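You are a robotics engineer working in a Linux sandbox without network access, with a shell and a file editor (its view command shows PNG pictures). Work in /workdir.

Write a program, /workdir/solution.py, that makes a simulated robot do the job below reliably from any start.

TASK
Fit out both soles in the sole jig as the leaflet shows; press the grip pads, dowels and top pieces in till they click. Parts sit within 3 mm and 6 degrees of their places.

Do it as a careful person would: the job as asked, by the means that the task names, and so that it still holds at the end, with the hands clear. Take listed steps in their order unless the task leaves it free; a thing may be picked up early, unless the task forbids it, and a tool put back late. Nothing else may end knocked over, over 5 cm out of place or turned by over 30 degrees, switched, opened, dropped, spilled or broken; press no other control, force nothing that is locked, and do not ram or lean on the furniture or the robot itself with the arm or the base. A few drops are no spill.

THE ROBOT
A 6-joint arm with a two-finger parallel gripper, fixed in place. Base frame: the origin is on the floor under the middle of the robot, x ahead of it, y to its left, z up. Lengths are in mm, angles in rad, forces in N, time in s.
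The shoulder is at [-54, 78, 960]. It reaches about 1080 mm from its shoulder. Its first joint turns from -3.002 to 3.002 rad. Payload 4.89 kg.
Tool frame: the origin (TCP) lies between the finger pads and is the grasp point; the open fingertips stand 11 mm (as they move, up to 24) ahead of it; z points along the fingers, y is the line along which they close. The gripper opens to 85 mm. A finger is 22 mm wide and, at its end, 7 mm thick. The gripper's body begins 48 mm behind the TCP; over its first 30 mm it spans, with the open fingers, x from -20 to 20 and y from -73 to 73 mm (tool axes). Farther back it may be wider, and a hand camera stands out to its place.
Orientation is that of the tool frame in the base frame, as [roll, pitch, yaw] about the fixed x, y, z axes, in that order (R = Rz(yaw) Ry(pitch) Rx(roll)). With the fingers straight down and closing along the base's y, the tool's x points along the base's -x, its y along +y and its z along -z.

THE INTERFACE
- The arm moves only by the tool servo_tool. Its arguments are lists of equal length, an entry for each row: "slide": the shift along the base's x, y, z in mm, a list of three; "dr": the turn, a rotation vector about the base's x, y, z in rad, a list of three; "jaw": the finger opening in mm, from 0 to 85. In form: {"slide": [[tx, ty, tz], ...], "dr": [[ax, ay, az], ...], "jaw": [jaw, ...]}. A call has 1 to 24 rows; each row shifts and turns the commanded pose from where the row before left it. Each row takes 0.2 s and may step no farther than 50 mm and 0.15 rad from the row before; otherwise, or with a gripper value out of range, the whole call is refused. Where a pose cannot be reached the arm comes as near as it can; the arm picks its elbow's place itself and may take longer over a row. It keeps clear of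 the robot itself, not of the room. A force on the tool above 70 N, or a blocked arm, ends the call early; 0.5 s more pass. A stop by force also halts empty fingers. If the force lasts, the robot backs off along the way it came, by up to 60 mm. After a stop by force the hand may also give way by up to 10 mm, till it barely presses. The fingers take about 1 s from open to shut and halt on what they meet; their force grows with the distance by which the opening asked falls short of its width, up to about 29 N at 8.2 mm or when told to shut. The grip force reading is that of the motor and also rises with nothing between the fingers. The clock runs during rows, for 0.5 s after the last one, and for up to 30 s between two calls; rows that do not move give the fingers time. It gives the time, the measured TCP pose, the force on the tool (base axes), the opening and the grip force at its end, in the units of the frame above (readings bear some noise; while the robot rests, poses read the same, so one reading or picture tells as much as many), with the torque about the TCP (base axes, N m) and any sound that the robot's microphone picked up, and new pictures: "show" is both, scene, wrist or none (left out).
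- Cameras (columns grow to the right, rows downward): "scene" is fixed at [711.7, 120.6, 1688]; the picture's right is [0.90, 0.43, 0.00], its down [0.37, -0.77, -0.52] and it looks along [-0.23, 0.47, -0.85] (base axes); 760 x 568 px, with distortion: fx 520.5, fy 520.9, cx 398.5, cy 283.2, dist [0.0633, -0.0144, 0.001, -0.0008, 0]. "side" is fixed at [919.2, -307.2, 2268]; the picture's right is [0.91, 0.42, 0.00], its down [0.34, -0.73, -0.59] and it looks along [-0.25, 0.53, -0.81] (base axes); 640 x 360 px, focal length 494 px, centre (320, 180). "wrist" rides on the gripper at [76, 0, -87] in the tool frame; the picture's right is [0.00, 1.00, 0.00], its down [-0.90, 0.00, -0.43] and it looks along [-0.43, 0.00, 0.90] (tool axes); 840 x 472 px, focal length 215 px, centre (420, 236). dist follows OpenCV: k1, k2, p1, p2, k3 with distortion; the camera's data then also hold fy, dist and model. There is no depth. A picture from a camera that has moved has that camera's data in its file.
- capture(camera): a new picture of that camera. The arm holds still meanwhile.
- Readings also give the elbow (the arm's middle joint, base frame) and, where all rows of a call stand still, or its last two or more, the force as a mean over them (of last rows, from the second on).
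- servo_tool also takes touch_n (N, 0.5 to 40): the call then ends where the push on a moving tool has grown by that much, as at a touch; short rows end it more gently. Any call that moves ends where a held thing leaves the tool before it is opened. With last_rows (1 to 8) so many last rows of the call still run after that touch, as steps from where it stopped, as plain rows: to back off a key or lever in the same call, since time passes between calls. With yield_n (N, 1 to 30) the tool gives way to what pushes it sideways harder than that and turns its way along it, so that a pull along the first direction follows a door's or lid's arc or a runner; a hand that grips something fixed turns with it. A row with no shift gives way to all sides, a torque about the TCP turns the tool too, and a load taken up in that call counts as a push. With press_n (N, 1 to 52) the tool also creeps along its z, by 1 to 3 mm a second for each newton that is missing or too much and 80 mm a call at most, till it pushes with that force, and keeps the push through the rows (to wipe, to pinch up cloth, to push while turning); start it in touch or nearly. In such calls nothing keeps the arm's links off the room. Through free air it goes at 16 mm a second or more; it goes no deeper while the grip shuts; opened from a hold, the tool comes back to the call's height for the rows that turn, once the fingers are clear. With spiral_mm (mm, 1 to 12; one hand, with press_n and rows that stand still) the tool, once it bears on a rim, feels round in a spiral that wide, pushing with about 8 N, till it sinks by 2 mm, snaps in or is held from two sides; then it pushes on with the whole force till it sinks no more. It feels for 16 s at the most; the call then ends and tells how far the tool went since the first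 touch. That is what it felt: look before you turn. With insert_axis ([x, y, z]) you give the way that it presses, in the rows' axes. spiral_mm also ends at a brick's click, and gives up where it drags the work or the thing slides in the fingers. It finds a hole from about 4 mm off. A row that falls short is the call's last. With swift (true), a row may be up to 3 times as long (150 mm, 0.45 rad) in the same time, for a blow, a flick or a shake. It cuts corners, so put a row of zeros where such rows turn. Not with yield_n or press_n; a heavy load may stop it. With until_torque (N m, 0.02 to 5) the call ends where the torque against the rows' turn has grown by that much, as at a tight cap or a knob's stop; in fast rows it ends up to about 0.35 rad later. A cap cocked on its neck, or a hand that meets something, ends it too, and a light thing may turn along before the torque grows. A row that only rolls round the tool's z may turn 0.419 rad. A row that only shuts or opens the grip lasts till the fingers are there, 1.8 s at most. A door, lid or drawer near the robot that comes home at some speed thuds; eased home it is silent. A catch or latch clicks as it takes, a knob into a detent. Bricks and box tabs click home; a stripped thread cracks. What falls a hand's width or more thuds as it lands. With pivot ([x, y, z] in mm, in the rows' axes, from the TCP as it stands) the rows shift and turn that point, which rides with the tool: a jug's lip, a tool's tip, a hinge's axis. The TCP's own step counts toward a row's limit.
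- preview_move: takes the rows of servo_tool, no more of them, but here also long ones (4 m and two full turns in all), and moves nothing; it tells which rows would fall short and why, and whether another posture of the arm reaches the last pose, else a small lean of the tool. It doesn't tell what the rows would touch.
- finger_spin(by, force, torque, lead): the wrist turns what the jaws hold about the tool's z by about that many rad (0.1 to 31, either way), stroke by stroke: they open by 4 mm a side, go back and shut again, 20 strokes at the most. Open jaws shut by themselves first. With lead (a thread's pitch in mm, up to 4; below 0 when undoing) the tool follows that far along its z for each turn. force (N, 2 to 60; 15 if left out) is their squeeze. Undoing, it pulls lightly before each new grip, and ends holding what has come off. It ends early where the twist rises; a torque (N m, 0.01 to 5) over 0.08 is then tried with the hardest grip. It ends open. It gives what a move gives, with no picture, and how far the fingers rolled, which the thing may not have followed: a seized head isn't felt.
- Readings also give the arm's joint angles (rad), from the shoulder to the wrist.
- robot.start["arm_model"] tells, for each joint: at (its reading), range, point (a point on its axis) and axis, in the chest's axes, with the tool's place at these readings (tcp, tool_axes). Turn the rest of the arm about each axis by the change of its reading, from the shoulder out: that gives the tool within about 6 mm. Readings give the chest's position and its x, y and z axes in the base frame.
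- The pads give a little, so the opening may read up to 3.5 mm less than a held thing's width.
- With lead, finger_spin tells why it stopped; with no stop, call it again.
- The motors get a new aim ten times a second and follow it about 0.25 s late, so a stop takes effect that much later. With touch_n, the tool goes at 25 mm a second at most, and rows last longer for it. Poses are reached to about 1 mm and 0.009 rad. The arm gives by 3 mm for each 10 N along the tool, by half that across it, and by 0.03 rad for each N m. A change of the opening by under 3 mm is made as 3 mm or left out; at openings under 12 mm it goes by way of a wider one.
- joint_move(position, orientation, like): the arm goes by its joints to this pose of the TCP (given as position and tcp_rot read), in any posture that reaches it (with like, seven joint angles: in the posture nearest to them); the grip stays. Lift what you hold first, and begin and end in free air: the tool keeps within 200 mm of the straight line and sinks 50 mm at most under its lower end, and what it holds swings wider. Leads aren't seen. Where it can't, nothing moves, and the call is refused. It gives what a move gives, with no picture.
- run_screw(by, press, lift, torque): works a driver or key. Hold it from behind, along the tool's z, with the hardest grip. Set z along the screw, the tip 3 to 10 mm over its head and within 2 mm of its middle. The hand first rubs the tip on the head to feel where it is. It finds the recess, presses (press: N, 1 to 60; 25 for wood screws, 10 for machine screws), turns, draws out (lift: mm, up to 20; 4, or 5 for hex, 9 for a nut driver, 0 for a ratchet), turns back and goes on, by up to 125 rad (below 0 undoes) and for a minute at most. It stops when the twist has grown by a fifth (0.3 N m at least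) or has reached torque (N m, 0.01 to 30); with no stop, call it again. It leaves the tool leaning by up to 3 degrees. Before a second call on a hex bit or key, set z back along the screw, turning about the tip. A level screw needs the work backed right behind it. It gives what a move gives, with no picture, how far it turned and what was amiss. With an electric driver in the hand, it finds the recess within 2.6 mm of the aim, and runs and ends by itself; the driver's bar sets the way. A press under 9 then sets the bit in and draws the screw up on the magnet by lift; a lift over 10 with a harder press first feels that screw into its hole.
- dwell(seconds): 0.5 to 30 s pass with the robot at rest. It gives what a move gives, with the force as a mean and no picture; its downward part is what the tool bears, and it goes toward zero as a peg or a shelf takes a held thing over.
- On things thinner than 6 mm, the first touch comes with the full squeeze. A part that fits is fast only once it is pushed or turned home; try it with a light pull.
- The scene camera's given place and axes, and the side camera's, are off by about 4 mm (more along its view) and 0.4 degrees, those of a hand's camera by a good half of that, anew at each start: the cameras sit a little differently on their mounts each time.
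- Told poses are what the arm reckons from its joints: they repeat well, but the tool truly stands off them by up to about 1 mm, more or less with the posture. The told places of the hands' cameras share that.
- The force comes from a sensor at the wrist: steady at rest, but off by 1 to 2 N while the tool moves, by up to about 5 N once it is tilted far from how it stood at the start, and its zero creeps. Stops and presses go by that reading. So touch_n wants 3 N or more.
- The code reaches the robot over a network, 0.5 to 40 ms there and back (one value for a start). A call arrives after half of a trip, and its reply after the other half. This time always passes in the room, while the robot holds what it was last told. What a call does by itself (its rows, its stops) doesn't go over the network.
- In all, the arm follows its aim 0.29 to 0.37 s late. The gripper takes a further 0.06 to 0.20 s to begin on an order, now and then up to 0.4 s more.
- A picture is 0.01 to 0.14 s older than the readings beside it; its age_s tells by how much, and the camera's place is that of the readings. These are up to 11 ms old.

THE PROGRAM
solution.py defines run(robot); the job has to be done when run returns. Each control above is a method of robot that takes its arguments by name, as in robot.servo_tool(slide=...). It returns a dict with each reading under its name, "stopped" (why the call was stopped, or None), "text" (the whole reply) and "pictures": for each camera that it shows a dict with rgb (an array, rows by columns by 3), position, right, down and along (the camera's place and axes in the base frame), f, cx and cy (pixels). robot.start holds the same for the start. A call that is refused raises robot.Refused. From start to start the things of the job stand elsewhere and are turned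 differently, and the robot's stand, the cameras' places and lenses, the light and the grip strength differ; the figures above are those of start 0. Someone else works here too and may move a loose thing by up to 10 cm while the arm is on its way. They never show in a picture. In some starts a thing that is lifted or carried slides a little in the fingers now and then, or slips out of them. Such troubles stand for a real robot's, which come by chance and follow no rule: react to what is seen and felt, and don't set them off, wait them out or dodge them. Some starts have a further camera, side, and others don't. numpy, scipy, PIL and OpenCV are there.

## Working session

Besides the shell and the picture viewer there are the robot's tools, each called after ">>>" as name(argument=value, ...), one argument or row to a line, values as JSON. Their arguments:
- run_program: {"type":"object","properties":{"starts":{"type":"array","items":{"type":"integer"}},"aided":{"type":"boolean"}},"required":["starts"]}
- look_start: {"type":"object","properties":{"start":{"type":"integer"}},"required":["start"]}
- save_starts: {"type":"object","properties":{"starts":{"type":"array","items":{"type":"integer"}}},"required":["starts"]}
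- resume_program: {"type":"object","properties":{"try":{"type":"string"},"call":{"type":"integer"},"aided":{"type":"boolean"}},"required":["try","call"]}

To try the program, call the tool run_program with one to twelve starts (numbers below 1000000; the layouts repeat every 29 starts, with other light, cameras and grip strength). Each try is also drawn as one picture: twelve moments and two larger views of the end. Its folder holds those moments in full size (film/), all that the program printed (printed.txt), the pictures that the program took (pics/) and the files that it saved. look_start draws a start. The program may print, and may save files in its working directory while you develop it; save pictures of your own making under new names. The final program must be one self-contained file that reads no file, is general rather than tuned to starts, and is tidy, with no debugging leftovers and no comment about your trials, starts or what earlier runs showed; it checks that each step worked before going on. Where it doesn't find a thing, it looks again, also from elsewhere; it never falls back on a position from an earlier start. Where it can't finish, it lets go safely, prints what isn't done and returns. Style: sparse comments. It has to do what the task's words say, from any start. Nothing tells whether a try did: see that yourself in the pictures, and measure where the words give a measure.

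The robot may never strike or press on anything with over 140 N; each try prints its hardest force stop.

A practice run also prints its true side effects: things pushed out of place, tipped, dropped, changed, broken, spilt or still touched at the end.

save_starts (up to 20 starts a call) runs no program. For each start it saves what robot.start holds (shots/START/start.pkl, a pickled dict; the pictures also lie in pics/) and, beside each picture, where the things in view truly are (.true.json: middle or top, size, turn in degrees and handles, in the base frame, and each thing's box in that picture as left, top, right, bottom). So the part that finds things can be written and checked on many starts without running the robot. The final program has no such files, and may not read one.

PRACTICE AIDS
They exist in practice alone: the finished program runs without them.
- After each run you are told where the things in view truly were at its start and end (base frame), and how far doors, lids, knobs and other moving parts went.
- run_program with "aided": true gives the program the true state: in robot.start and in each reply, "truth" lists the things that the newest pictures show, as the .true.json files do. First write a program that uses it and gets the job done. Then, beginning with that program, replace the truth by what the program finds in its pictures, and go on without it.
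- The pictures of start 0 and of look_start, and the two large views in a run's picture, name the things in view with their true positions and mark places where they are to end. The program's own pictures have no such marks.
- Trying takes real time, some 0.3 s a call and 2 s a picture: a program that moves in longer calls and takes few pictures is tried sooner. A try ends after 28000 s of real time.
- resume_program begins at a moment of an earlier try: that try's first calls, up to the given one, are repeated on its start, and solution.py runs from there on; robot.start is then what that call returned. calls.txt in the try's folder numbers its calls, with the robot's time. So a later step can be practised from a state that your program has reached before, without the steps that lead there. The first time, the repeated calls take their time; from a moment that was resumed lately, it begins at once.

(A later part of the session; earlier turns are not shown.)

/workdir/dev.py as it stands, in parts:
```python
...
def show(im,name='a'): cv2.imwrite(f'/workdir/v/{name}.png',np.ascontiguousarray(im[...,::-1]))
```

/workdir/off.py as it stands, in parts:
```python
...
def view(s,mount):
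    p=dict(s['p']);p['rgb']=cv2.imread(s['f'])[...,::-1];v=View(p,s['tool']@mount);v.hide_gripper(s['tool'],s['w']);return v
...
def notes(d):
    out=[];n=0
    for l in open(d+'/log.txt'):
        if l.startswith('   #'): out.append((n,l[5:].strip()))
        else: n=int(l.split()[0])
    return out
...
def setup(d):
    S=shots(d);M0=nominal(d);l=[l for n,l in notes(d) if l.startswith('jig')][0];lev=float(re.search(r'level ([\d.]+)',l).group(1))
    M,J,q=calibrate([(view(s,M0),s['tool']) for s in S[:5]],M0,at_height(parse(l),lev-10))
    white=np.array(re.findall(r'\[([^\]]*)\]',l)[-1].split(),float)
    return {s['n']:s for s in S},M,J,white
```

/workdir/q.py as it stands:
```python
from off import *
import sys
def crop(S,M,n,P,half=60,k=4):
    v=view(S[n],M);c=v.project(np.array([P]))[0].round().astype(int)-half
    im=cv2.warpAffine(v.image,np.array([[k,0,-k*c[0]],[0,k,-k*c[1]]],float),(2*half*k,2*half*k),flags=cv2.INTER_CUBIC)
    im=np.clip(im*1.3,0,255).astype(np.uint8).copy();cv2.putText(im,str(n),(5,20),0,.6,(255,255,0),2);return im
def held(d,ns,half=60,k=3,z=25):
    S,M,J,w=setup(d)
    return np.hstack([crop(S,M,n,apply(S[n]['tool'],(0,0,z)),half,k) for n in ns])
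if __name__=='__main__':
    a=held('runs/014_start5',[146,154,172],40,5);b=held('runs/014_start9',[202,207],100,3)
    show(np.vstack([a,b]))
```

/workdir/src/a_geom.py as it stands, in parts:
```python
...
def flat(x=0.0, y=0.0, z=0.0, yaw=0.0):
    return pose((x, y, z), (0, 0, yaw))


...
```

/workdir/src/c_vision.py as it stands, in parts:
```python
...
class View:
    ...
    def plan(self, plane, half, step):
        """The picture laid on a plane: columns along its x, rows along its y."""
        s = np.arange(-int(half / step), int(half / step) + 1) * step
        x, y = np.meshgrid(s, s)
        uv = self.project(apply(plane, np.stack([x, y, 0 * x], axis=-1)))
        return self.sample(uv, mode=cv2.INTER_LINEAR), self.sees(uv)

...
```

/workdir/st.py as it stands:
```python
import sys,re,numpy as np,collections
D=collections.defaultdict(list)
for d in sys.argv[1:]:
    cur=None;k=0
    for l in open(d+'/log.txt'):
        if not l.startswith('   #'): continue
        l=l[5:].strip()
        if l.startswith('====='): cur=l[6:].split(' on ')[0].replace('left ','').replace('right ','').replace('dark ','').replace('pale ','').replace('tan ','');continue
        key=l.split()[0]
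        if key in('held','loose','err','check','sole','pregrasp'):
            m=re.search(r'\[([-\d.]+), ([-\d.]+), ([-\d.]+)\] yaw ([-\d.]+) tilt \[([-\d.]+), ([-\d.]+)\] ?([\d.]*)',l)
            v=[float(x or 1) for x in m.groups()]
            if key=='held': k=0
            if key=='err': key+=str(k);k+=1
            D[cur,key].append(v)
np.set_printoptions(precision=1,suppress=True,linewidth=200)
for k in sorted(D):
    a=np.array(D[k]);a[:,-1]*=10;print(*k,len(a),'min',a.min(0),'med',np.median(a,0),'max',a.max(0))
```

```bash
cd /workdir; for s in 49 53; do awk '/SHOVED/{n++} {a[NR]=$0; if(/SHOVED/) k=NR} END{for(i=k;i<k+34;i++) print a[i]}' runs/033_start$s/log.txt | grep -v capture | cut -c1-150 | head -28; done
```

```text
   # SHOVED [  11. -376.   15.] [ -28. -386.   15.]
274 t371.5 20r [0.0, 0.0, -65.4] j0.0 {'touch_n': 4} -> [591.0, 334.4, 799.0] F[-0.6, 0.6, 1.5] w8.0 g35.1 stopped in row 8: the force on the tool cha
275 t372.8 2r [0.0, 0.0, 0.0] j16.0  -> [590.9, 334.4, 799.0] F[-0.9, 0.7, 0.7] w15.6 g0.2 mean force: [-0.96, 0.52, 1.0]
276 t373.7 1r [0.1, 0.0, 25.0] j16.0  -> [590.4, 334.2, 824.2] F[-0.7, 0.0, 0.5] w15.6 g0.1 
277 t375.6 6r [73.6, 89.2, 26.1] j24.0  -> [663.5, 423.2, 849.9] F[-0.1, -0.2, 1.1] w23.6 g0.0 mean force: [-0.07, 0.49, 0.82]
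   # inspect dowel 0.0 [596.52, 371.57, 777.31] yaw 45.10 tilt [0.0, 0.0] 0.0
279 t378.1 9r [-131.7, -38.9, 110.4] j85.0  -> [532.7, 384.2, 960.2] F[-1.1, 0.3, 0.5] w85.1 g0.1 mean force: [-1.42, 0.06, 0.25]
   # survey dowel [(0.51, [591.0, 335.0]), (0.04, [401.0, 299.0]), (0.04, [521.0, 547.0]), (0.03, [694.0, 376.0])]
   # survey dark lift [(0.77, [487.0, 361.0]), (0.76, [492.0, 484.0])]
   # survey pale lift [(0.81, [545.0, 291.0]), (0.8, [365.0, 381.0])]
   # survey tan lift [(0.78, [425.0, 311.0]), (0.72, [550.0, 414.0])]
   # survey top piece [(0.82, [482.0, 241.0]), (0.78, [430.0, 431.0])]
281 t380.8 8r [114.4, 4.7, -109.9] j24.0  -> [646.4, 389.7, 850.9] F[-0.2, 0.4, 0.5] w23.9 g0.2 mean force: [-0.21, 0.32, 0.05]
   # inspect dowel 0.46 [590.17, 334.39, 777.31] yaw 45.10 tilt [0.0, 0.0] 1.0
283 t382.6 5r [-56.2, -55.3, -26.7] j24.0  -> [590.5, 333.7, 824.1] F[-0.5, 0.6, 0.5] w23.9 g0.1 mean force: [-0.32, 0.4, 0.25]
   # pregrasp [2.21, 0.02, 0.0] yaw 0.00 tilt [0.0, 0.0] 0.77
285 t383.7 2r [-0.3, 0.6, 0.1] j24.0  -> [590.3, 334.8, 824.0] F[-1.3, 0.5, 0.5] w23.9 g0.1 
286 t385.8 7r [0.0, 0.0, -33.8] j24.0 {'touch_n': 5} -> [589.7, 334.4, 789.9] F[-0.8, 0.5, 0.4] w23.9 g0.1 
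287 t386.7 1r [0.0, 0.0, 0.0] j24.0  -> [589.7, 334.4, 790.1] F[-1.2, 0.6, 0.4] w23.9 g0.1 mean force: [-0.98, 0.31, 0.46]
288 t388.2 2r [0.0, 0.0, 0.0] j0.0  -> [589.7, 334.4, 790.1] F[-0.7, 0.3, 0.7] w8.0 g34.8 mean force: [-0.94, 0.32, 0.47]
   # hold [0.33 0.34 0.09]
289 t391.5 13r [-326.6, 218.3, 54.0] j0.0  -> [263.1, 552.9, 844.3] F[0.3, 0.6, -0.2] w8.0 g34.4 mean force: [-0.59, 1.0, -0.21]
   # held [6.76, -0.17, -0.01] yaw 0.00 tilt [-0.0, -0.0] 0.37
   # loose [8.29, 0.56, -0.03] yaw 0.00 tilt [5.43, -0.02] 1.0
291 t393.0 4r [39.9, -53.3, -28.0] j0.0  -> [303.0, 499.9, 816.6] F[-0.7, -0.3, 0.7] w8.0 g35.1 
   # err [0.22, 0.22, 10.36] yaw 0.10 tilt [-0.06, 0.24]
292 t396.0 11r [0.0, 0.0, -15.0] j0.0 {'touch_n': 5} -> [303.6, 500.2, 804.8] F[0.2, 0.6, 2.4] w8.0 g34.8 stopped in row 11: the force on the tool cha
293 t396.9 1r [0.0, 0.0, 0.0] j0.0  -> [303.6, 500.2, 804.8] F[-0.2, 0.4, 2.5] w8.0 g35.2 mean force: [-0.2, 0.42, 2.3]
   # SHOVED [   7. -398.   15.] [ -32. -387.   15.]
178 t268.1 20r [0.0, 0.0, -65.4] j0.0 {'touch_n': 4} -> [694.2, 365.0, 799.3] F[0.4, -0.3, -0.1] w8.1 g36.7 stopped in row 8: the force on the tool ch
179 t269.4 2r [0.0, 0.0, 0.0] j16.1  -> [694.2, 365.0, 799.3] F[-0.1, -0.4, -0.3] w16.8 g0.0 mean force: [0.21, -0.35, -0.25]
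180 t270.3 1r [-0.1, -0.2, 25.0] j16.1  -> [693.9, 364.8, 824.0] F[0.6, -0.3, -0.5] w16.8 g0.0 
181 t272.2 6r [89.9, 74.8, 26.7] j24.0  -> [783.5, 439.5, 850.9] F[0.4, -0.4, -0.7] w23.5 g0.1 mean force: [0.7, 0.18, -0.24]
   # inspect dowel 0.0 [751.09, 385.24, 777.7] yaw 44.97 tilt [0.0, 0.0] 0.0
183 t274.7 9r [-144.7, -20.7, 109.8] j85.0  -> [638.9, 418.6, 960.8] F[1.0, -0.2, -0.6] w84.7 g0.0 mean force: [0.16, -0.46, -0.8]
   # survey dowel [(0.64, [694.0, 365.0]), (0.07, [552.0, 361.0]), (0.05, [519.0, 322.0]), (0.05, [563.0, 347.0])]
   # survey dark lift [(0.79, [614.0, 506.0]), (0.76, [606.0, 378.0])]
   # survey pale lift [(0.8, [664.0, 308.0]), (0.79, [484.0, 398.0])]
   # survey tan lift [(0.77, [541.0, 328.0]), (0.57, [689.0, 436.0])]
   # survey top piece [(0.82, [549.0, 448.0]), (0.82, [601.0, 258.0])]
185 t277.5 8r [112.5, 1.0, -110.1] j24.0  -> [752.2, 419.6, 850.8] F[0.7, 0.0, -0.2] w24.4 g0.0 mean force: [0.92, -0.09, -0.92]
   # inspect dowel 0.51 [694.34, 365.38, 777.7] yaw 44.97 tilt [0.0, 0.0] 1.0
187 t279.3 5r [-57.9, -54.2, -26.2] j24.0  -> [694.5, 364.8, 824.4] F[0.3, -0.4, -0.1] w24.4 g0.1 mean force: [0.47, -0.33, -0.49]
   # pregrasp [2.05, 0.19, 0.0] yaw 0.00 tilt [0.0, 0.0] 0.79
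189 t280.4 2r [-0.1, 0.5, 0.1] j24.0  -> [694.5, 364.8, 824.4] F[0.5, -0.1, -0.3] w24.4 g0.0 
190 t281.5 2r [-0.1, 0.5, 0.1] j24.0  -> [693.7, 366.0, 824.4] F[0.9, -0.1, -0.6] w24.4 g0.0 
191 t282.6 2r [0.5, -0.5, 0.1] j24.0  -> [694.8, 365.7, 824.2] F[0.4, -0.3, -0.4] w24.4 g0.0 
192 t284.7 7r [0.0, 0.0, -33.6] j24.0 {'touch_n': 5} -> [694.7, 365.9, 791.4] F[0.7, -0.5, -0.7] w24.4 g0.1 
193 t285.6 1r [0.0, 0.0, 0.0] j24.0  -> [694.7, 365.9, 791.5] F[0.8, -0.4, -0.7] w24.4 g0.1 mean force: [0.85, -0.33, -0.49]
194 t287.3 2r [0.0, 0.0, 0.0] j0.0  -> [694.7, 365.9, 791.5] F[0.9, -0.2, -0.5] w8.1 g36.7 mean force: [0.87, -0.31, -0.5]
   # hold [-0.62  0.11 -0.92]
195 t290.6 13r [-324.1, 222.9, 54.0] j0.0  -> [370.1, 588.5, 845.5] F[1.0, -0.5, -0.8] w8.1 g36.7 mean force: [0.2, -0.14, -0.53]
   # held [7.6, 1.27, 0.0] yaw -0.00 tilt [0.0, -0.0] 0.61
   # loose [8.49, 0.45, -0.01] yaw 0.01 tilt [5.35, 0.02] 1.0
197 t292.2 4r [39.9, -53.0, -27.8] j0.0  -> [410.1, 536.2, 817.6] F[0.3, -0.9, -0.4] w8.1 g36.4 
198 t293.2 2r [-0.1, -0.6, 0.1] j0.0  -> [410.2, 535.2, 817.8] F[0.5, -0.8, -0.5] w8.1 g36.8 
```

```bash
cd /workdir; sh mk.sh log.py e_job.py; python3 st.py runs/032_* | grep -E "pregrasp|^dowel (held|loose|err1)"; cat > h8.py <<'E'
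from q import *
ims=[]
for d,k in (('runs/030_start30',-1),('runs/033_start49',-1),('runs/033_start53',-1)):
    S,M,J,w=setup(d);N=notes(d);n=[n for n,l in N if l.startswith('plugged')][k]
    v=view(S[n],M);rgb,_=v.plan(J@flat(-80,-65,14),55,1/3);im=np.clip(rgb*1.3,0,255).astype(np.uint8).copy();cv2.putText(im,d[-7:]+' '+str(n),(5,15),0,.5,(255,255,0),1);ims.append(im)
show(np.hstack(ims))
E
python3 h8.py
```

```text
dowel err1 48 min [-0.5 -0.6  3.8 -0.4 -0.3 -0.3 10. ] med [ 0.1 -0.   5.5 -0.   0.   0.  10. ] max [ 0.9  0.9  6.2  0.5  0.2  0.4 10. ]
dowel held 48 min [-0.4 -0.9 -0.   0.  -0.   0.   9. ] med [ 0.2  0.   0.   0.   0.   0.  10. ] max [ 1.2  0.7  0.   0.  -0.   0.  10. ]
dowel loose 48 min [-0.7 -0.9 -0.   0.  -1.4  0.  10. ] med [ 0.1  0.1  0.   0.  -0.6  0.  10. ] max [ 1.5  0.7  0.   0.   1.1  0.  10. ]
dowel pregrasp 48 min [-0.3 -0.7  0.  -0.   0.   0.   9.4] med [ 0.2  0.   0.   0.   0.   0.  10. ] max [ 0.5  0.4  0.  -0.   0.   0.  10. ]
grip pad pregrasp 24 min [-0.8 -0.8  0.  -0.1  0.   0.  10. ] med [-0.1 -0.3  0.   0.2  0.   0.  10. ] max [ 0.4  0.3  0.   0.5  0.   0.  10. ]
lift pregrasp 72 min [-0.3 -0.5  0.  -0.4  0.   0.   9.5] med [ 0.1 -0.1  0.  -0.1  0.   0.  10. ] max [ 0.6  0.4  0.   0.3  0.   0.  10. ]
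sole pregrasp 24 min [-0.3 -0.2  0.  -0.1  0.   0.   9.5] med [-0.   0.1  0.   0.   0.   0.  10. ] max [ 0.5  0.4  0.   0.1  0.   0.  10. ]
top piece pregrasp 24 min [-0.5 -0.5  0.  -0.2  0.   0.   9.9] med [-0.2 -0.1  0.   0.2  0.   0.  10. ] max [ 0.1  0.3  0.   0.5  0.   0.  10. ]
```

View /workdir/v/a.png

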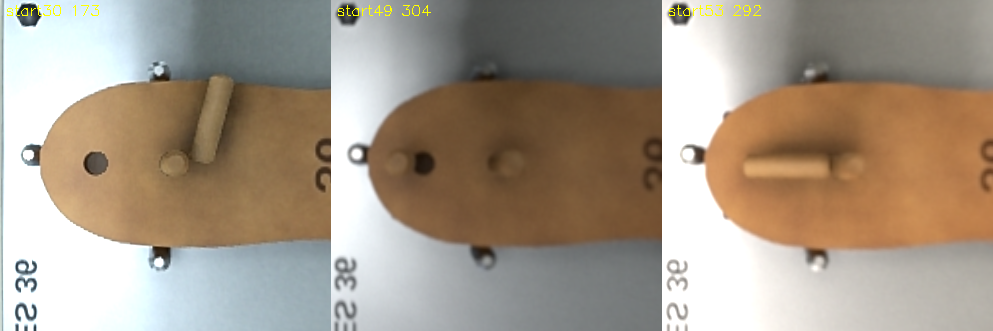

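```bash
cd /workdir; ls; wc -l src/*; cat mk.sh inj.sh ed.py
```

```text
an.py
ba.py
blocks.npy
col.py
cs.py
dev.py
ed.py
fk.py
h1.py
h2.py
h3.py
h4.py
h5.py
h6.py
h7.py
h8.py
he_cam.npy
he_tcp.npy
inj.sh
lg.sh
mk.sh
mont.py
mv.py
off.py
pics
q.py
q2.py
runs
sh2.py
sh3.py
sh4.py
sh5.py
shapes.py
shots
sm.py
sm2.sh
sm3.sh
sole.npy
solution.py
src
src_v2
st.py
start0
t1.py
tr.py
tt.py
v
   102 src/a_geom.py
   149 src/b_shapes.py
   252 src/c_vision.py
   147 src/d_hand.py
   738 src/e_job.py
   547 src/e_job_v1.bak
    70 src/log.py
    34 src/x1.py
     8 src/x2.py
    47 src/x3.py
    13 src/x4.py
    28 src/x_base.py
  2135 total
cd /workdir/src; cat a_geom.py b_shapes.py c_vision.py d_hand.py "$@" > ../solution.py
cd /workdir; sh mk.sh log.py e_job.py; sed -i "s/^DROP={}/DROP=$1/" solution.py
class Ed:
    def __init__(s,p): s.p='/workdir/src/'+p;s.s=open(s.p).read()
    def rep(s,a,b):
        assert a in s.s,a
        s.s=s.s.replace(a,b)
    def between(s,a,b,new):
        i=s.s.index(a);j=s.s.index(b,i);s.s=s.s[:i]+new+s.s[j:]
    def save(s): open(s.p,'w').write(s.s)
```

```bash
cd /workdir; cat src/e_job.py
```

```text
# ---------------------------------------------------------------- the leaflet

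class Step:
    """One part and its seat on a sole. Heights are of the part's top, over the top of a sole in the jig."""

    def __init__(self, shape, side, seat, stored, entry, depth, grips):
        self.shape, self.side, self.seat = shape, side, flat(*seat)
        self.stored, self.entry = stored, entry  # as laid out; when it first meets its seat
        self.rim = entry - seat[2]
        self.entered = 4.2 if shape in (PAD, DOWEL) else 2.4  # nearer to its seat than this, it has gone in
        self.depth, self.grips = depth, grips  # fingertips under its top; (x, turn) of its grips
        self.width = shape.breadth(0, grips[0][0])[1]
        self.is_sole, self.is_dowel = shape is SOLES[side], shape is DOWEL
        self.is_rubber = shape in (PAD, TOP)
        self.clicks = self.is_rubber or self.is_dowel
        self.height = 12 if shape is PAD else shape.thick
        self.name = shape.name if self.is_sole else f"{shape.name} on the {SOLES[side].name}"


def leaflet():
    sides, across = (LEFT, RIGHT), np.pi / 2
    steps = [Step(SOLES[s], s, (0, 0, 0), 0, 8, 16, [(-30, 0)]) for s in sides]
    steps += [Step(PAD, s, (PAD_X, s * PAD_Y, 6), -6, 12, 5, [(0, 0)]) for s in sides]
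    steps += [Step(DOWEL, s, (x, 0, 22), 5, 29, 11, [(0, 0), (0, across)]) for s in sides for x in DOWEL_X]
    for layer, lift in enumerate((DARK, PALE, TAN), 1):
        steps += [Step(lift, s, (HEEL_X, 0, 6 * layer), -6, 28, 5, [(6, 0), (0, across)]) for s in sides]
    return steps + [Step(TOP, s, (HEEL_X, 0, 27), -3, 31, 7.3, [(4, 0), (0, across)]) for s in sides]


# ---------------------------------------------------------------- grasp planning

Grasp = collections.namedtuple("Grasp", "purpose cost tool width depth least part margin", defaults=(0,))
TO_FIT, TO_FLIP, TO_MOVE = "fit", "flip", "move"


class Relief:
    """Height map of what is known to stand round a point."""

    HALF = 220

    def __init__(self, centre, floor, things):
        self.origin = centre[:2] - self.HALF
        self.map = np.full((2 * self.HALF, 2 * self.HALF), floor, np.float32)
        for outline, T in sorted(things, key=lambda thing: thing[1][2, 3]):
            polygon = outline @ T[:2, :2].T + T[:2, 3] - self.origin
            cv2.fillPoly(self.map, [np.round(polygon).astype(np.int32)], float(max(T[2, 3], floor)))
        self.map = cv2.dilate(self.map, np.ones((3, 3), np.uint8))

    def clearance(self, points):
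        x, y = np.clip(np.round(points[:, :2] - self.origin).astype(int), 0, 2 * self.HALF - 1).T
        return float((points[:, 2] - self.map[y, x]).min())


@functools.lru_cache(maxsize=None)
def gripper_points(width, margin):
    """Points all over the gripper, shut on a width and opened by a margin, in the tool frame."""
    blocks = [block((55, 97), (-45, 45), (-110, -70)), block((-42, 42), (-42, 42), (-70, -170))]
    points = []
    for corners in blocks + gripper_blocks(width) + gripper_blocks(width + margin):
        a, b = np.triu_indices(len(corners), 1)
        points += [corners[a] * t + corners[b] * (1 - t) for t in np.linspace(0, 1, 7)]
    return np.vstack(points)


def grip_pose(shape, T, turn, x, depth, pitch):
    """The tool's pose and opening with the fingertips so deep beside a part."""
    middle, width = shape.breadth(turn, x)
    tips = T @ flat(yaw=turn) @ hand_down((x, middle, 11 * abs(np.sin(pitch)) - depth), 0, pitch)
    return tips @ flat(z=-tip_reach(min(width, 85))), width


def leans(tool):
    return tool[2, 2] > -0.8


def lies_down(step, T):
    return step.is_dowel and abs(T[2, 2]) < 0.7


def face_down(step, T):
    return not step.is_dowel and T[2, 2] < 0


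def lying_frame(T, end):
    """The frame on top of a lying dowel's middle, x towards one of its ends."""
    x = end * T[:3, 2]
    y = unit(np.cross(UP, x))
    frame = T @ flat(z=-14.5)
    frame[:3, :3] = np.c_[x, y, np.cross(x, y)]
    return frame @ flat(z=4)


# ---------------------------------------------------------------- the job

ALL_ROUND = np.radians(np.arange(0, 360, 10))
NEARLY = np.radians(np.arange(-10, 11, 2))
SLIDE = (20, 20, 0, 0, 0, 0)
SLANT = 0.75  # the hand's lean when it takes a dowel that lies down
FLIP_FROM, FLIP_TO = -1.13, 0.8  # its leans when it takes a part that lies face down, and sets it down
FLIP_TURN = -2.1  # its heading in the jig's frame, where there is room for the first of these
LEANS = [np.zeros(3)] + [tilt * np.array([np.cos(a), np.sin(a), 0]) for tilt in (0.35, 0.7)
                         for a in np.radians(np.arange(0, 360, 45))]


class Job:
    def __init__(self, robot):
        self.robot, self.hand = robot, Hand(robot)
        self.mount = inv(self.hand.tool) @ View(robot.start["pictures"]["wrist"]).camera
        self.level = BENCH_Z + 32  # top of a sole in the jig
        self.jig = self.white = None
        self.todo, self.done = leaflet(), []
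        self.soles, self.leads, self.stands = {}, {}, []

    # ------------------------------------------------------------ looking

    @property
    def cruise(self):
        return self.level + 78

    def look(self):
        tool = self.hand.tool
        view = View(self.hand.picture("wrist"), tool @ self.mount)
        view.hide_gripper(tool, self.hand.opening)
        return view

    def look_down(self, point, rise=0.0, turn=0.0):
        """A picture with the camera straight above a point."""
        T = hand_down((0, 0, 0), yaw_of(self.jig) + turn)
        T = at_height(shifted(T, point - (T @ self.mount)[:3, 3]), self.cruise + rise)
        self.hand.travel(self.hand.within_reach(T), self.cruise)
        return self.look()

    def match(self, view, shape, plane, half, step, yaws, count=1):
        return candidates(view, shape, plane, half, step, yaws,
                          lambda rgb: likeness(rgb, self.white, shape.colour), count)

    # ------------------------------------------------------------ the jig

    def find_jig(self):
        hand = self.hand
        pictures, home = self.robot.start["pictures"].values(), hand.tool
        for swing in (0.5, -0.5, 1.0, -1.0, None):
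            score, self.jig = max((spot_jig(View(p)) for p in pictures), key=lambda found: found[0])
            if score > 0.3:
                view = self.look_down(apply(self.jig, (-30, 0, 0)), rise=60)
                score, self.jig = candidates(view, JIG, self.jig, 120, 2, np.r_[NEARLY, NEARLY + np.pi], blueness)[0]
                if score > 0.55:
                    return view
            if swing is not None:
                hand.travel(flat(yaw=swing) @ home, home[2, 3])
                pictures = [hand.picture(camera) for camera in ("scene", "wrist")]
        raise Trouble("the jig was not found")

    def set_up(self):
        """Find the jig, feel its height, and calibrate the hand camera on its rests."""
        hand = self.hand
        view = self.find_jig()
        rgb, seen = view.plan(self.jig @ flat(z=-20), 220, 4)
        brightness = rgb[seen].sum(axis=1)
        self.white = np.median(rgb[seen][brightness > np.percentile(brightness, 60)], axis=0)
        shots = [(view, hand.tool)]
        for x, y, turn in ((-10, 40, -1.3), (-40, -130, 0), (-40, 130, 0), (-10, -40, 1.3)):
            shots.append((self.look_down(apply(self.jig, (x, y, 0)), turn=turn), hand.tool))
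        hand.jaw = 20
        hand.travel(self.jig @ hand_down((-87, -NEST_Y, 36), 0), self.cruise)
        if not hand.push(-UP * 22, 3, 0.95):
            raise Trouble("the jig's rests were not felt")
        hand.rest()
        rests = hand.tool[2, 3] - tip_reach(hand.opening)
        self.level = rests + 10
        m0 = self.mount  #dbg
        self.mount, self.jig, share = calibrate(shots, self.mount, at_height(self.jig, rests))
        d = inv(m0) @ self.mount; self.robot.note('jig', desc(self.jig), share, 'level', self.level, 'mount', d[:3, 3], Rot.from_matrix(d[:3, :3]).as_rotvec() * 1e3, self.white)  #dbg
        if share < 0.5:
            raise Trouble("the jig could not be measured")

    def nest(self, side):
        return at_height(self.jig @ flat(0, side * NEST_Y), self.level)

    def seat(self, step):
        return (self.nest(step.side) if step.is_sole else self.soles[step.side]) @ step.seat

    def fitted(self, which=lambda step: True):
        return [(step.shape, self.seat(step)) for step in self.done if which(step)]

    def tallest(self):
        return self.level + max([5] + [step.seat[2, 3] for step in self.done])

    def obstacles(self, near):
        """Outlines with their poses: the jig, what is fitted, and the parts and stands on the board."""
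        things = [(box(0, 0, 290, 270), at_height(self.jig, self.level - 24))]
        things += [(outline, self.jig) for outline in JIG.outlines]
        things += [(circle(x, side * y, 4), self.nest(side) @ flat(z=-2)) for side in SOLES for x, y in NEST_PINS]
        loose = [(shape, T) for shape, leads in self.leads.items() for T in leads if shape not in SOLES.values()]
        things += [(shape.outlines[0], T) for shape, T in self.fitted() + loose
                   if np.linalg.norm(T[:3, 3] - near) > 12 or T[2, 3] < near[2] - 5]
        return things + self.stands

    # ------------------------------------------------------------ finding a part

    def overview(self, spot):
        self.hand.jaw = 85
        return self.look_down(spot - 90 * self.jig[:3, 0], rise=110)

    def survey(self, spot, step):
        """Note where the parts lie that are laid out round a spot."""
        view = self.overview(spot).without(self.fitted())
        for other in {s.shape: s for s in self.todo if s.is_sole == step.is_sole}.values():
            plane = flat(spot[0], spot[1], self.level + other.stored)
            yaws, pitch, count = ([0], 1.0, 4) if other.is_dowel else (ALL_ROUND, 2.5, 2)
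            found = self.match(view, other.shape, plane, 220, pitch, yaws, count)
            self.robot.note('survey', other.shape.name, [(round(s, 2), T[:2, 3].round().tolist()) for s, T in found])  #dbg
            self.leads[other.shape] = [T for score, T in found if score > (0.22 if other.is_dowel else 0.3)]
        self.update_leads([view])
        if not (step.is_sole or self.stands):
            self.map_board()

    def map_board(self):
        """Infer the parts board and its stands from the parts laid out on it."""
        parts = [(shape, T) for shape, leads in self.leads.items() for T in leads if shape not in SOLES.values()]
        if len(parts) > 2:
            points = np.vstack([apply(T, shape.points)[:, :2] for shape, T in parts])
            centre, size, angle = cv2.minAreaRect(points.astype(np.float32))
            self.stands = [(box(0, 0, size[0] + 28, size[1] + 28), flat(*centre, self.level - 24, np.radians(angle)))]
            self.stands += [(box(0, 0, 32, 32), at_height(T, self.level - (16 if shape is DOWEL else 12)))
                            for shape, T in parts]

    def inspect(self, step, lead):
        """The exact pose of a part that is laid out near the lead, or None."""
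        for _ in range(3):
            self.hand.jaw = step.width + 16
            view = self.look_down(apply(lead, (-55 * step.is_sole, 0, 0))).without(self.fitted())
            if step.is_dowel:
                score, T = self.match(view, DOWEL, lead, 15, 0.5, [0])[0]
                T, share = fit([view], RACKED_DOWEL, flat(*T[:3, 3], yaw_of(self.jig)), SLIDE)
            else:
                score, T = self.match(view, step.shape, lead, 20, 2, ALL_ROUND)[0]
                score, T = self.match(view, step.shape, T, 6, 1, NEARLY)[0]
                T, share = fit([view], step.shape, T)
            self.robot.note('inspect', step.shape.name, score, desc(T), share)  #dbg
            if score < 0.25 or share < 0.75 or (step.is_sole and fit([view], SOLES[-step.side], T)[1] > share):
                return None
            if np.linalg.norm(T[:2, 3] - lead[:2, 3]) < 25:
                return T
            lead = T

    def examine(self, step, spots):
        """The pose of a part that lies anyhow at one of these spots, from three pictures, or None."""
        shape = LYING_DOWEL if step.is_dowel else step.shape
        self.hand.jaw = 85
        back = 30 * step.is_sole
        views = [self.look_down(spots[1] + self.jig[:3, :3] @ (x - back, y, 0), rise=15 + 2 * back)
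                 for x, y in ((-10, 0), (-45, 45), (-45, -45))]
        self.update_leads(views)
        views = [view.without(self.alike(step)) for view in views]
        levels = [(flat(*spot), [self.match(view, shape, flat(*spot), 20, 1.5, ALL_ROUND)[0] for view in views])
                  for spot in spots]
        plane, found = max(levels, key=lambda level: agreement(level[1]))
        centre = triangulate(views, [T[:3, 3] for _, T in found])
        centre[2] = np.clip(centre[2], self.level - 28, self.level + 35)
        if step.is_dowel:
            T, share = self.fit_dowel(views, plane, found, centre)
        else:
            above = self.fitted(lambda s: self.seat(s)[2, 3] > centre[2] + 6)
            views = [view.without(above) for view in views]
            guesses = [(shape, self.match(views[0], shape, pose(centre, lean), 15, 1.5, ALL_ROUND)[0][1])
                       for lean in LEANS]
            T, share = best_fit(views, guesses, LOOSE)
        self.robot.note('examine', step.shape.name, [round(s, 2) for s, _ in found], centre, desc(T), share, 'in jig', (inv(self.jig) @ T)[:3, 3])  #dbg
        if share < 0.6 or (step.is_sole and fit(views, SOLES[-step.side], T, LOOSE)[1] > share):
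            return None
        return step.shape.turned_over(T) if self.shows_underside(step, views, T) else T

    def shows_underside(self, step, views, T):
        """Whether a pad's pegs or a top piece's sockets show as dark spots."""
        if not step.is_rubber:
            return False
        darkness = []
        for view, x in itertools.product(views, (22, -22) if step.shape is PAD else (13, -13)):
            rgb, seen = view.plan(T @ flat(x), 9, 0.5)
            if seen.all():
                grey = cv2.GaussianBlur(rgb.sum(axis=2), (0, 0), 1.5)
                darkness.append(grey[8:-8, 8:-8].min() / np.median(grey))
        self.robot.note('underside', np.round(darkness, 2))  #dbg
        return bool(darkness) and np.percentile(darkness, 25) < 0.8

    def fit_dowel(self, views, plane, found, centre):
        """Try a dowel lying and standing, at the heights where it can come to rest."""
        i = int(np.argmax([score for score, _ in found]))
        bar, disc = found[i][1], self.match(views[0], DOWEL, plane, 25, 1, [0])[0][1]
        guesses = [(DOWEL, flat(*views[i].on_level(bar[:3, 3], z), yaw_of(bar)) @ flat(d, 0, 4) @ END_OF_LYING)
                   for d in (0, 7, -7) for z in (self.level - 20, self.level - 28, centre[2])]
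        lying = best_fit(views, guesses, (20, 20, 20, 0.3, 0.3, 0))
        frame = lying_frame(lying[0], 1)
        support = min((self.level - 32, self.level - 24, self.level), key=lambda z: abs(frame[2, 3] - 8 - z))
< truncated lines 296-432 >
...                   plans.append(grasp._replace(cost=cost + price + 3 * rise / grasp.depth,
                                                tool=shifted(grasp.tool, UP * rise), margin=margin))
        if not plans:
            raise Trouble("there is no room for the fingers")
        self.robot.note('plan', *[(round(p.cost, 2), desc(inv(p.part) @ p.tool), p.width, p.margin, p.purpose) for p in [min(plans, key=lambda plan: plan.cost)]]) if min(p.cost for p in plans) > .3 else 0  #dbg
        return min(plans, key=lambda plan: plan.cost)

    def pick(self, step, T, laid_out, failed):
        """Take the part. Gives its pose in the tool frame."""
        hand = self.hand
        plan = self.plan_grasp(step, T, failed)
        grasp, width, upside_down, T = plan.tool, plan.width, face_down(step, T), plan.part
        tips = apply(grasp, (0, 0, tip_reach(width)))[2]
        way = UP - grasp[:3, 1] * grasp[2, 1]
        way *= (tips - max(self.tallest(), T[2, 3]) - 6 - 11 * abs(grasp[2, 0])) / way[2]
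        hand.jaw = width + plan.margin
        hand.travel(shifted(grasp, -way), self.cruise)
        if laid_out:
            seen, share = fit([self.look()], RACKED_DOWEL if step.is_dowel else step.shape, T,
                              SLIDE if step.is_dowel else LYING)
            self.robot.note('pregrasp', desc(inv(T) @ seen), share)  #dbg
            if share < 0.55 or np.linalg.norm(seen[:3, 3] - T[:3, 3]) > 2.5:
                self.leads, self.stands = {}, []
                raise Trouble("it has been moved")
        failed.append(grasp)
        hand.line_up(shifted(grasp, -way))
        way = way + UP * (grasp[2, 3] - hand.tool[2, 3] - way[2])
        if hand.push(way, 5, 5) and hand.tool[2, 3] > grasp[2, 3] + 1.5:
            raise Trouble("the fingers met something")
        hand.rest(1)
        held = hand.grip(0)
        least = step.width - 2.5 if plan.purpose == TO_MOVE else width
        if not (least - 2.5 - 5.5 * step.is_rubber < held < width + 2.5 and hand.loaded):
            raise Trouble("the grip missed")
        if plan.purpose == TO_FLIP:
            raise Awkward("it lies face down", -np.pi / 2, FLIP_TO)
        if plan.purpose == TO_MOVE:
            turn = FLIP_TURN if upside_down else -np.pi / 2 * (step.is_dowel and held > 18)
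            raise Awkward("it has to be laid in the open first", turn)
        self.robot.note('hold', (inv(grasp) @ hand.tool)[:3, 3])  #dbg
        return inv(hand.tool) @ T

    # ------------------------------------------------------------ fitting

    def still_held(self, width):
        if abs(self.hand.opening - width) > 5.5:
            raise Trouble("it slipped out")

    def sight(self, step, hold):
        """Measure how the part sits in the fingers."""
        hand = self.hand
        view, expected = self.look(), hand.tool @ hold
        axis = int(abs(hold[1, 1]) > 0.7)
        shape = HELD_DOWEL if step.is_dowel else step.shape
        if step.is_rubber:
            shape = shape.squeezed(axis, hand.opening)
        slides = [(shape, shifted(expected, hand.tool[:3, 0] * d)) for d in (0, 3, -3, 6, -6)]
        axes = hold[:3, :3].T
        T, share = best_fit([view], slides, SLIDE if step.is_dowel else LYING, (4, 3, 2, 1.5, 1.5), axes)
        if step.is_dowel:
            slid = fit([view], shape, T, (20, 20, 0, 0, 0.2, 0), axes=axes)
        else:
            tips = hand.tool @ flat(z=tip_reach(hand.opening) - 2)
            turned = [tips @ pose((d, 0, 0), (0, a, 0)) @ inv(tips) @ expected for a, d in itertools.product(
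                sorted(np.linspace(-0.24, 0.24, 9 if step.is_sole else 5), key=abs), (0, 4, -4, 8, -8))]
            slid = best_fit([view], [(shape, guess) for guess in [T] + turned], LOOSE,
                            possible=lambda part: tilt_of(inv(expected) @ part) < 0.27)
        self.robot.note('held', desc(inv(expected) @ T), share)  #dbg
        self.robot.note('loose', desc(inv(expected) @ slid[0]), slid[1])  #dbg
        if slid[1] > share + 0.08:
            T, share = slid
        if step.is_dowel:
            return inv(hand.tool) @ T if share > 0.65 else hold
        if share < 0.62:
            raise Awkward("it lies askew in the fingers")
        return inv(hand.tool) @ T

    def gap(self, step, hold):
        """How far the held part is above its seat."""
        self.robot.note('err', desc(inv(self.seat_for(step, hold)) @ self.hand.tool @ hold))  #dbg
        return (self.hand.tool @ hold)[2, 3] - self.seat(step)[2, 3]

    def bring(self, step, hold, width):
        """Carry the part to just over its seat. Gives its pose in the tool frame."""
        hand = self.hand
        carry = max(self.tallest() + step.height, self.level + step.entry) + (25 if step.is_sole else 8)
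        hover = at_height(self.seat_for(step, hold), carry) @ inv(hold)
        lowest = apply(hand.tool @ hold, step.shape.corners())[:, 2].min()
        swing = 25 * (hover[2, :3] @ hand.tool[2, :3] < 0.98)
        aside = -self.jig[:3, 1] * step.side * NEST_Y * step.is_dowel  # a dowel doesn't show against its sole
        hand.travel(shifted(hover, aside), max(hover[2, 3], hand.tool[2, 3] + self.tallest() + 8 - lowest) + swing)
        self.still_held(width)
        hold = self.sight(step, hold)
        start = shifted(self.seat_for(step, hold), UP * (step.rim + 3)) @ inv(hold)
        hand.go(*[shifted(start, UP * (carry - self.level - step.entry - 3))] * step.is_dowel, start)
        hand.line_up(start, apply(hold, (0, 0, -step.height)))
        self.still_held(width)
        self.gap(step, hold)  #dbg
        return hold

    def insert(self, step, hold, laid_out):
        """Set the held part on its seat, press it in if it clicks, and let go."""
        hand = self.hand
        width, clicks = hand.opening, hand.clicks

        def settled():
            hand.rest(1)
            self.still_held(width)
            return self.gap(step, hold)

        for trial in range(4):
            hold = self.bring(step, hold, width)
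            hand.push(-UP * (step.rim + 8), 5)
            gap = touched = settled()
            if trial > 1 and gap > step.rim - 1.5:
                hand.rest(24, press_n=12, spiral_mm=5, insert_axis=[0, 0, -1])
                gap = settled()
            if step.clicks and hand.clicks <= clicks and (step.is_dowel or gap < step.entered):
                hand.push(-UP * 18, 26)
                gap = settled()
            elif trial and gap > step.entered:
                hand.push(-UP * (gap + 4), 10)
                gap = settled()
            if step.is_dowel and not laid_out and hand.clicks <= clicks and gap < 1.5:
                hand.go(shifted(hand.tool, UP * 15))
                raise Awkward("it does not click this way round", -step.side * np.pi / 2, -SLANT)
            if hand.clicks > clicks or gap < step.entered:
                break
            if step.is_dowel or touched > step.rim + 1:  # the touch tells its height better than the picture
                ray = (hand.tool @ hold)[:3, 3] - (hand.tool @ self.mount)[:3, 3]
                hold = inv(hand.tool) @ shifted(hand.tool @ hold, ray * (step.rim - touched) / ray[2])
        self.let_go(width + 14)

    def let_go(self, jaw):
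        hand = self.hand
        if hand.force[2] > 3:
            hand.send([np.r_[UP * hand.force[2] / 2.2, 0, 0, 0]])
        hand.grip(jaw)
        hand.go(shifted(hand.tool, -hand.tool[:3, 2] * 25), settle=0)

    def press(self, step, force):
        """Press on the part with the fingertips."""
        hand = self.hand
        hand.jaw = 0 if step.is_dowel else 20
        seat = self.seat(step) @ flat(-30 * step.is_sole)
        above = step.rim + 5
        start = seat @ hand_down((0, 0, tip_reach(hand.jaw) + above), 0)
        hand.travel(start, self.cruise)
        hand.line_up(start)
        felt = hand.push(-UP * (above + 4), 4)
        if felt:
            hand.push(-UP * force / 1.6, force)
        self.robot.note('pressed', hand.tool[2, 3] - tip_reach(hand.jaw) - seat[2, 3])  #dbg
        hand.send([np.r_[UP * 25, 0, 0, 0]])
        if not felt:
            raise Trouble("it was not felt on its seat")

    def plugged(self, step, view):
        """Whether a dowel's hole, seen from above, no longer looks dark."""
        hole = at_height(self.seat(step), self.level)
        inner, outer = (np.median(view.sample(view.project(apply(hole, np.c_[circle(0, 0, r), np.zeros(20)]))[None]))
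                        for r in (2, 9))
        self.robot.note('plugged', inner / outer)  #dbg
        return inner > 0.8 * outer

    def track_sole(self, side, view):
        """Follow a sole that may have crept in its nest."""
        bare = view.without(self.fitted(lambda s: not s.is_sole))
        sole, share = fit([bare], SOLES[side], self.soles[side], LYING, (3, 2, 1.5))
        self.robot.note('sole', desc(inv(self.soles[side]) @ sole), share)  #dbg
        if share > 0.7:
            self.soles[side] = sole
        return share > 0.7

    def check(self, step):
        """How far the part stands above its seat; None if it is not seen there."""
        view = self.look_down(apply(self.seat(step), (-55 * step.is_sole, 0, 0)))
        if step.clicks:
            self.track_sole(step.side, view.without([(step.shape, self.seat(step))]))
        if step.is_dowel:
            return 0.0 if self.plugged(step, view) else None
        T, share = fit([view], step.shape, self.seat(step), LEVEL)
        off = inv(self.seat(step)) @ T
        score = self.match(view, step.shape, T, 2, 1, [0])[0][0]
        self.robot.note('check', score, desc(off), share)  #dbg
        if share < 0.55 or score < 0.3 or self.shows_underside(step, [view], T):
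            return None
        if np.hypot(*off[:2, 3]) > 2.2 or abs(yaw_of(off)) > 0.08 or off[2, 3] < -3.5:
            return None
        if step.is_sole:
            self.soles[step.side] = at_height(T, self.level)
        return off[2, 3]

    def finish(self, step, clicks):
        """Make sure that a part that has been let go on its seat is home."""
        hand = self.hand
        proud = self.check(step)
        if proud is None:
            raise Trouble("it is not on its seat")
        if step.clicks:
            for force in (32, 40):
                if hand.clicks <= clicks:
                    self.press(step, force)
            if hand.clicks <= clicks:
                raise Trouble("it did not click")
        elif proud > 2:
            self.press(step, 10)
            proud = self.check(step)
            if proud is None or proud > 2:
                raise Trouble("it does not lie flat")

    def on_seat(self, step, T):
        off = inv(self.seat(step)) @ T
        turn = 0 if step.is_dowel else np.sin(yaw_of(off)) if step.shape is PAD else yaw_of(off)
        return np.hypot(*off[:2, 3]) < 1.5 and abs(turn) < 0.05 and tilt_of(off) < 0.12 and off[2, 3] < step.rim - 1.5

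    def carry_aside(self, turn, pitch):
        """Bring the held part over the bench before the jig."""
        y = -35 * (pitch == FLIP_TO)  # a part that is tipped over falls towards the hand
        self.hand.travel(self.jig @ hand_down((-184, y, 65), turn, pitch), self.tallest() + 65)

    def put_down(self):
        """Lower whatever is in the fingers till it rests, let go and draw back."""
        hand = self.hand
        if hand.loaded:
            hand.push(-UP * (hand.tool[2, 3] - self.level + 20), 4, 3.4)
        self.let_go(hand.opening + 8 if hand.jaw == 0 else hand.jaw)

    def fit_part(self, step):
        hand = self.hand
        lost_at, failed, clicks = None, [], hand.clicks
        settled = False
        for _ in range(10):
            try:
                T, laid_out = self.locate(step, lost_at)
                if not laid_out:
                    lost_at = T[:3, 3]
                settled = not laid_out and self.on_seat(step, T) and not settled
                if not settled:
                    self.insert(step, self.pick(step, T, laid_out, failed), laid_out)
                self.finish(step, clicks)
                return
            except Trouble as trouble:
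                print(f"{step.name}: {trouble}; trying again")
                self.robot.note('TROUBLE', str(trouble))  #dbg
                with contextlib.suppress(Trouble):
                    if isinstance(trouble, Awkward) and not step.is_sole:
                        self.carry_aside(trouble.turn, trouble.pitch)
                with contextlib.suppress(Trouble):
                    self.put_down()
                if isinstance(trouble, Awkward) and trouble.pitch == -SLANT:  # next, the dowel's other end
                    failed = [hand.tool] * 4
                if failed:
                    lost_at = apply(hand.tool, (0, 0, 45))
        raise GiveUp("it would not go in")

    def square_up(self, step):
        """See that a finished sole still sits true in its nest, and set it back if not."""
        hand, nest = self.hand, self.nest(step.side)
        for x in (-40, -25, -55, -40):
            view = self.look_down(apply(nest, (x, 0, 0)))
            if self.track_sole(step.side, view):
                T = self.soles[step.side]
            else:
                guesses = [(step.shape, nest @ flat(*d)) for d in block((0, 6), (0, 5, -5), (3, 8))]
                T, share = best_fit([view.without(self.fitted(lambda s: not s.is_sole))], guesses, LOOSE)
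                if share < 0.7:
                    continue
            off = inv(nest) @ T
            self.robot.note('final', desc(off))  #dbg
            if np.linalg.norm(off[:3, 3]) < 1.8 and abs(yaw_of(off)) < 0.02:
                return
            with contextlib.suppress(Trouble):
                rise = UP * (1 + 2.5 * max(off[2, 3], 0))
                goal = shifted(nest, rise) @ inv(self.pick(step, T, False, []))
                hand.go(shifted(hand.tool, rise), goal)
                hand.line_up(goal)
            self.put_down()
        raise GiveUp(f"the {step.name} does not sit true in the jig")

    def work(self):
        self.set_up()
        while self.todo:
            self.robot.note('=====', self.todo[0].name); self.robot.step(self)  #dbg
            self.fit_part(self.todo[0])
            self.done.append(self.todo.pop(0))
        for step in self.done[:2]:
            self.square_up(step)

    def withdraw(self):
        hand = self.hand
        if hand.loaded:
            self.put_down()
        hand.go(hand.within_reach(at_height(hand.tool, max(hand.tool[2, 3], self.cruise + 120))))


def run(robot):
    robot = Logged(robot)  #dbg
    job = Job(robot)
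    try:
        job.work()
    except (GiveUp, Trouble, robot.Refused) as reason:
        print(f"Stopped: {reason}. Not done: {'; '.join(step.name for step in job.todo) or 'the last check'}")
    finally:  #dbg
        robot.save()  #dbg
    with contextlib.suppress(Trouble, robot.Refused):
        job.withdraw()
```

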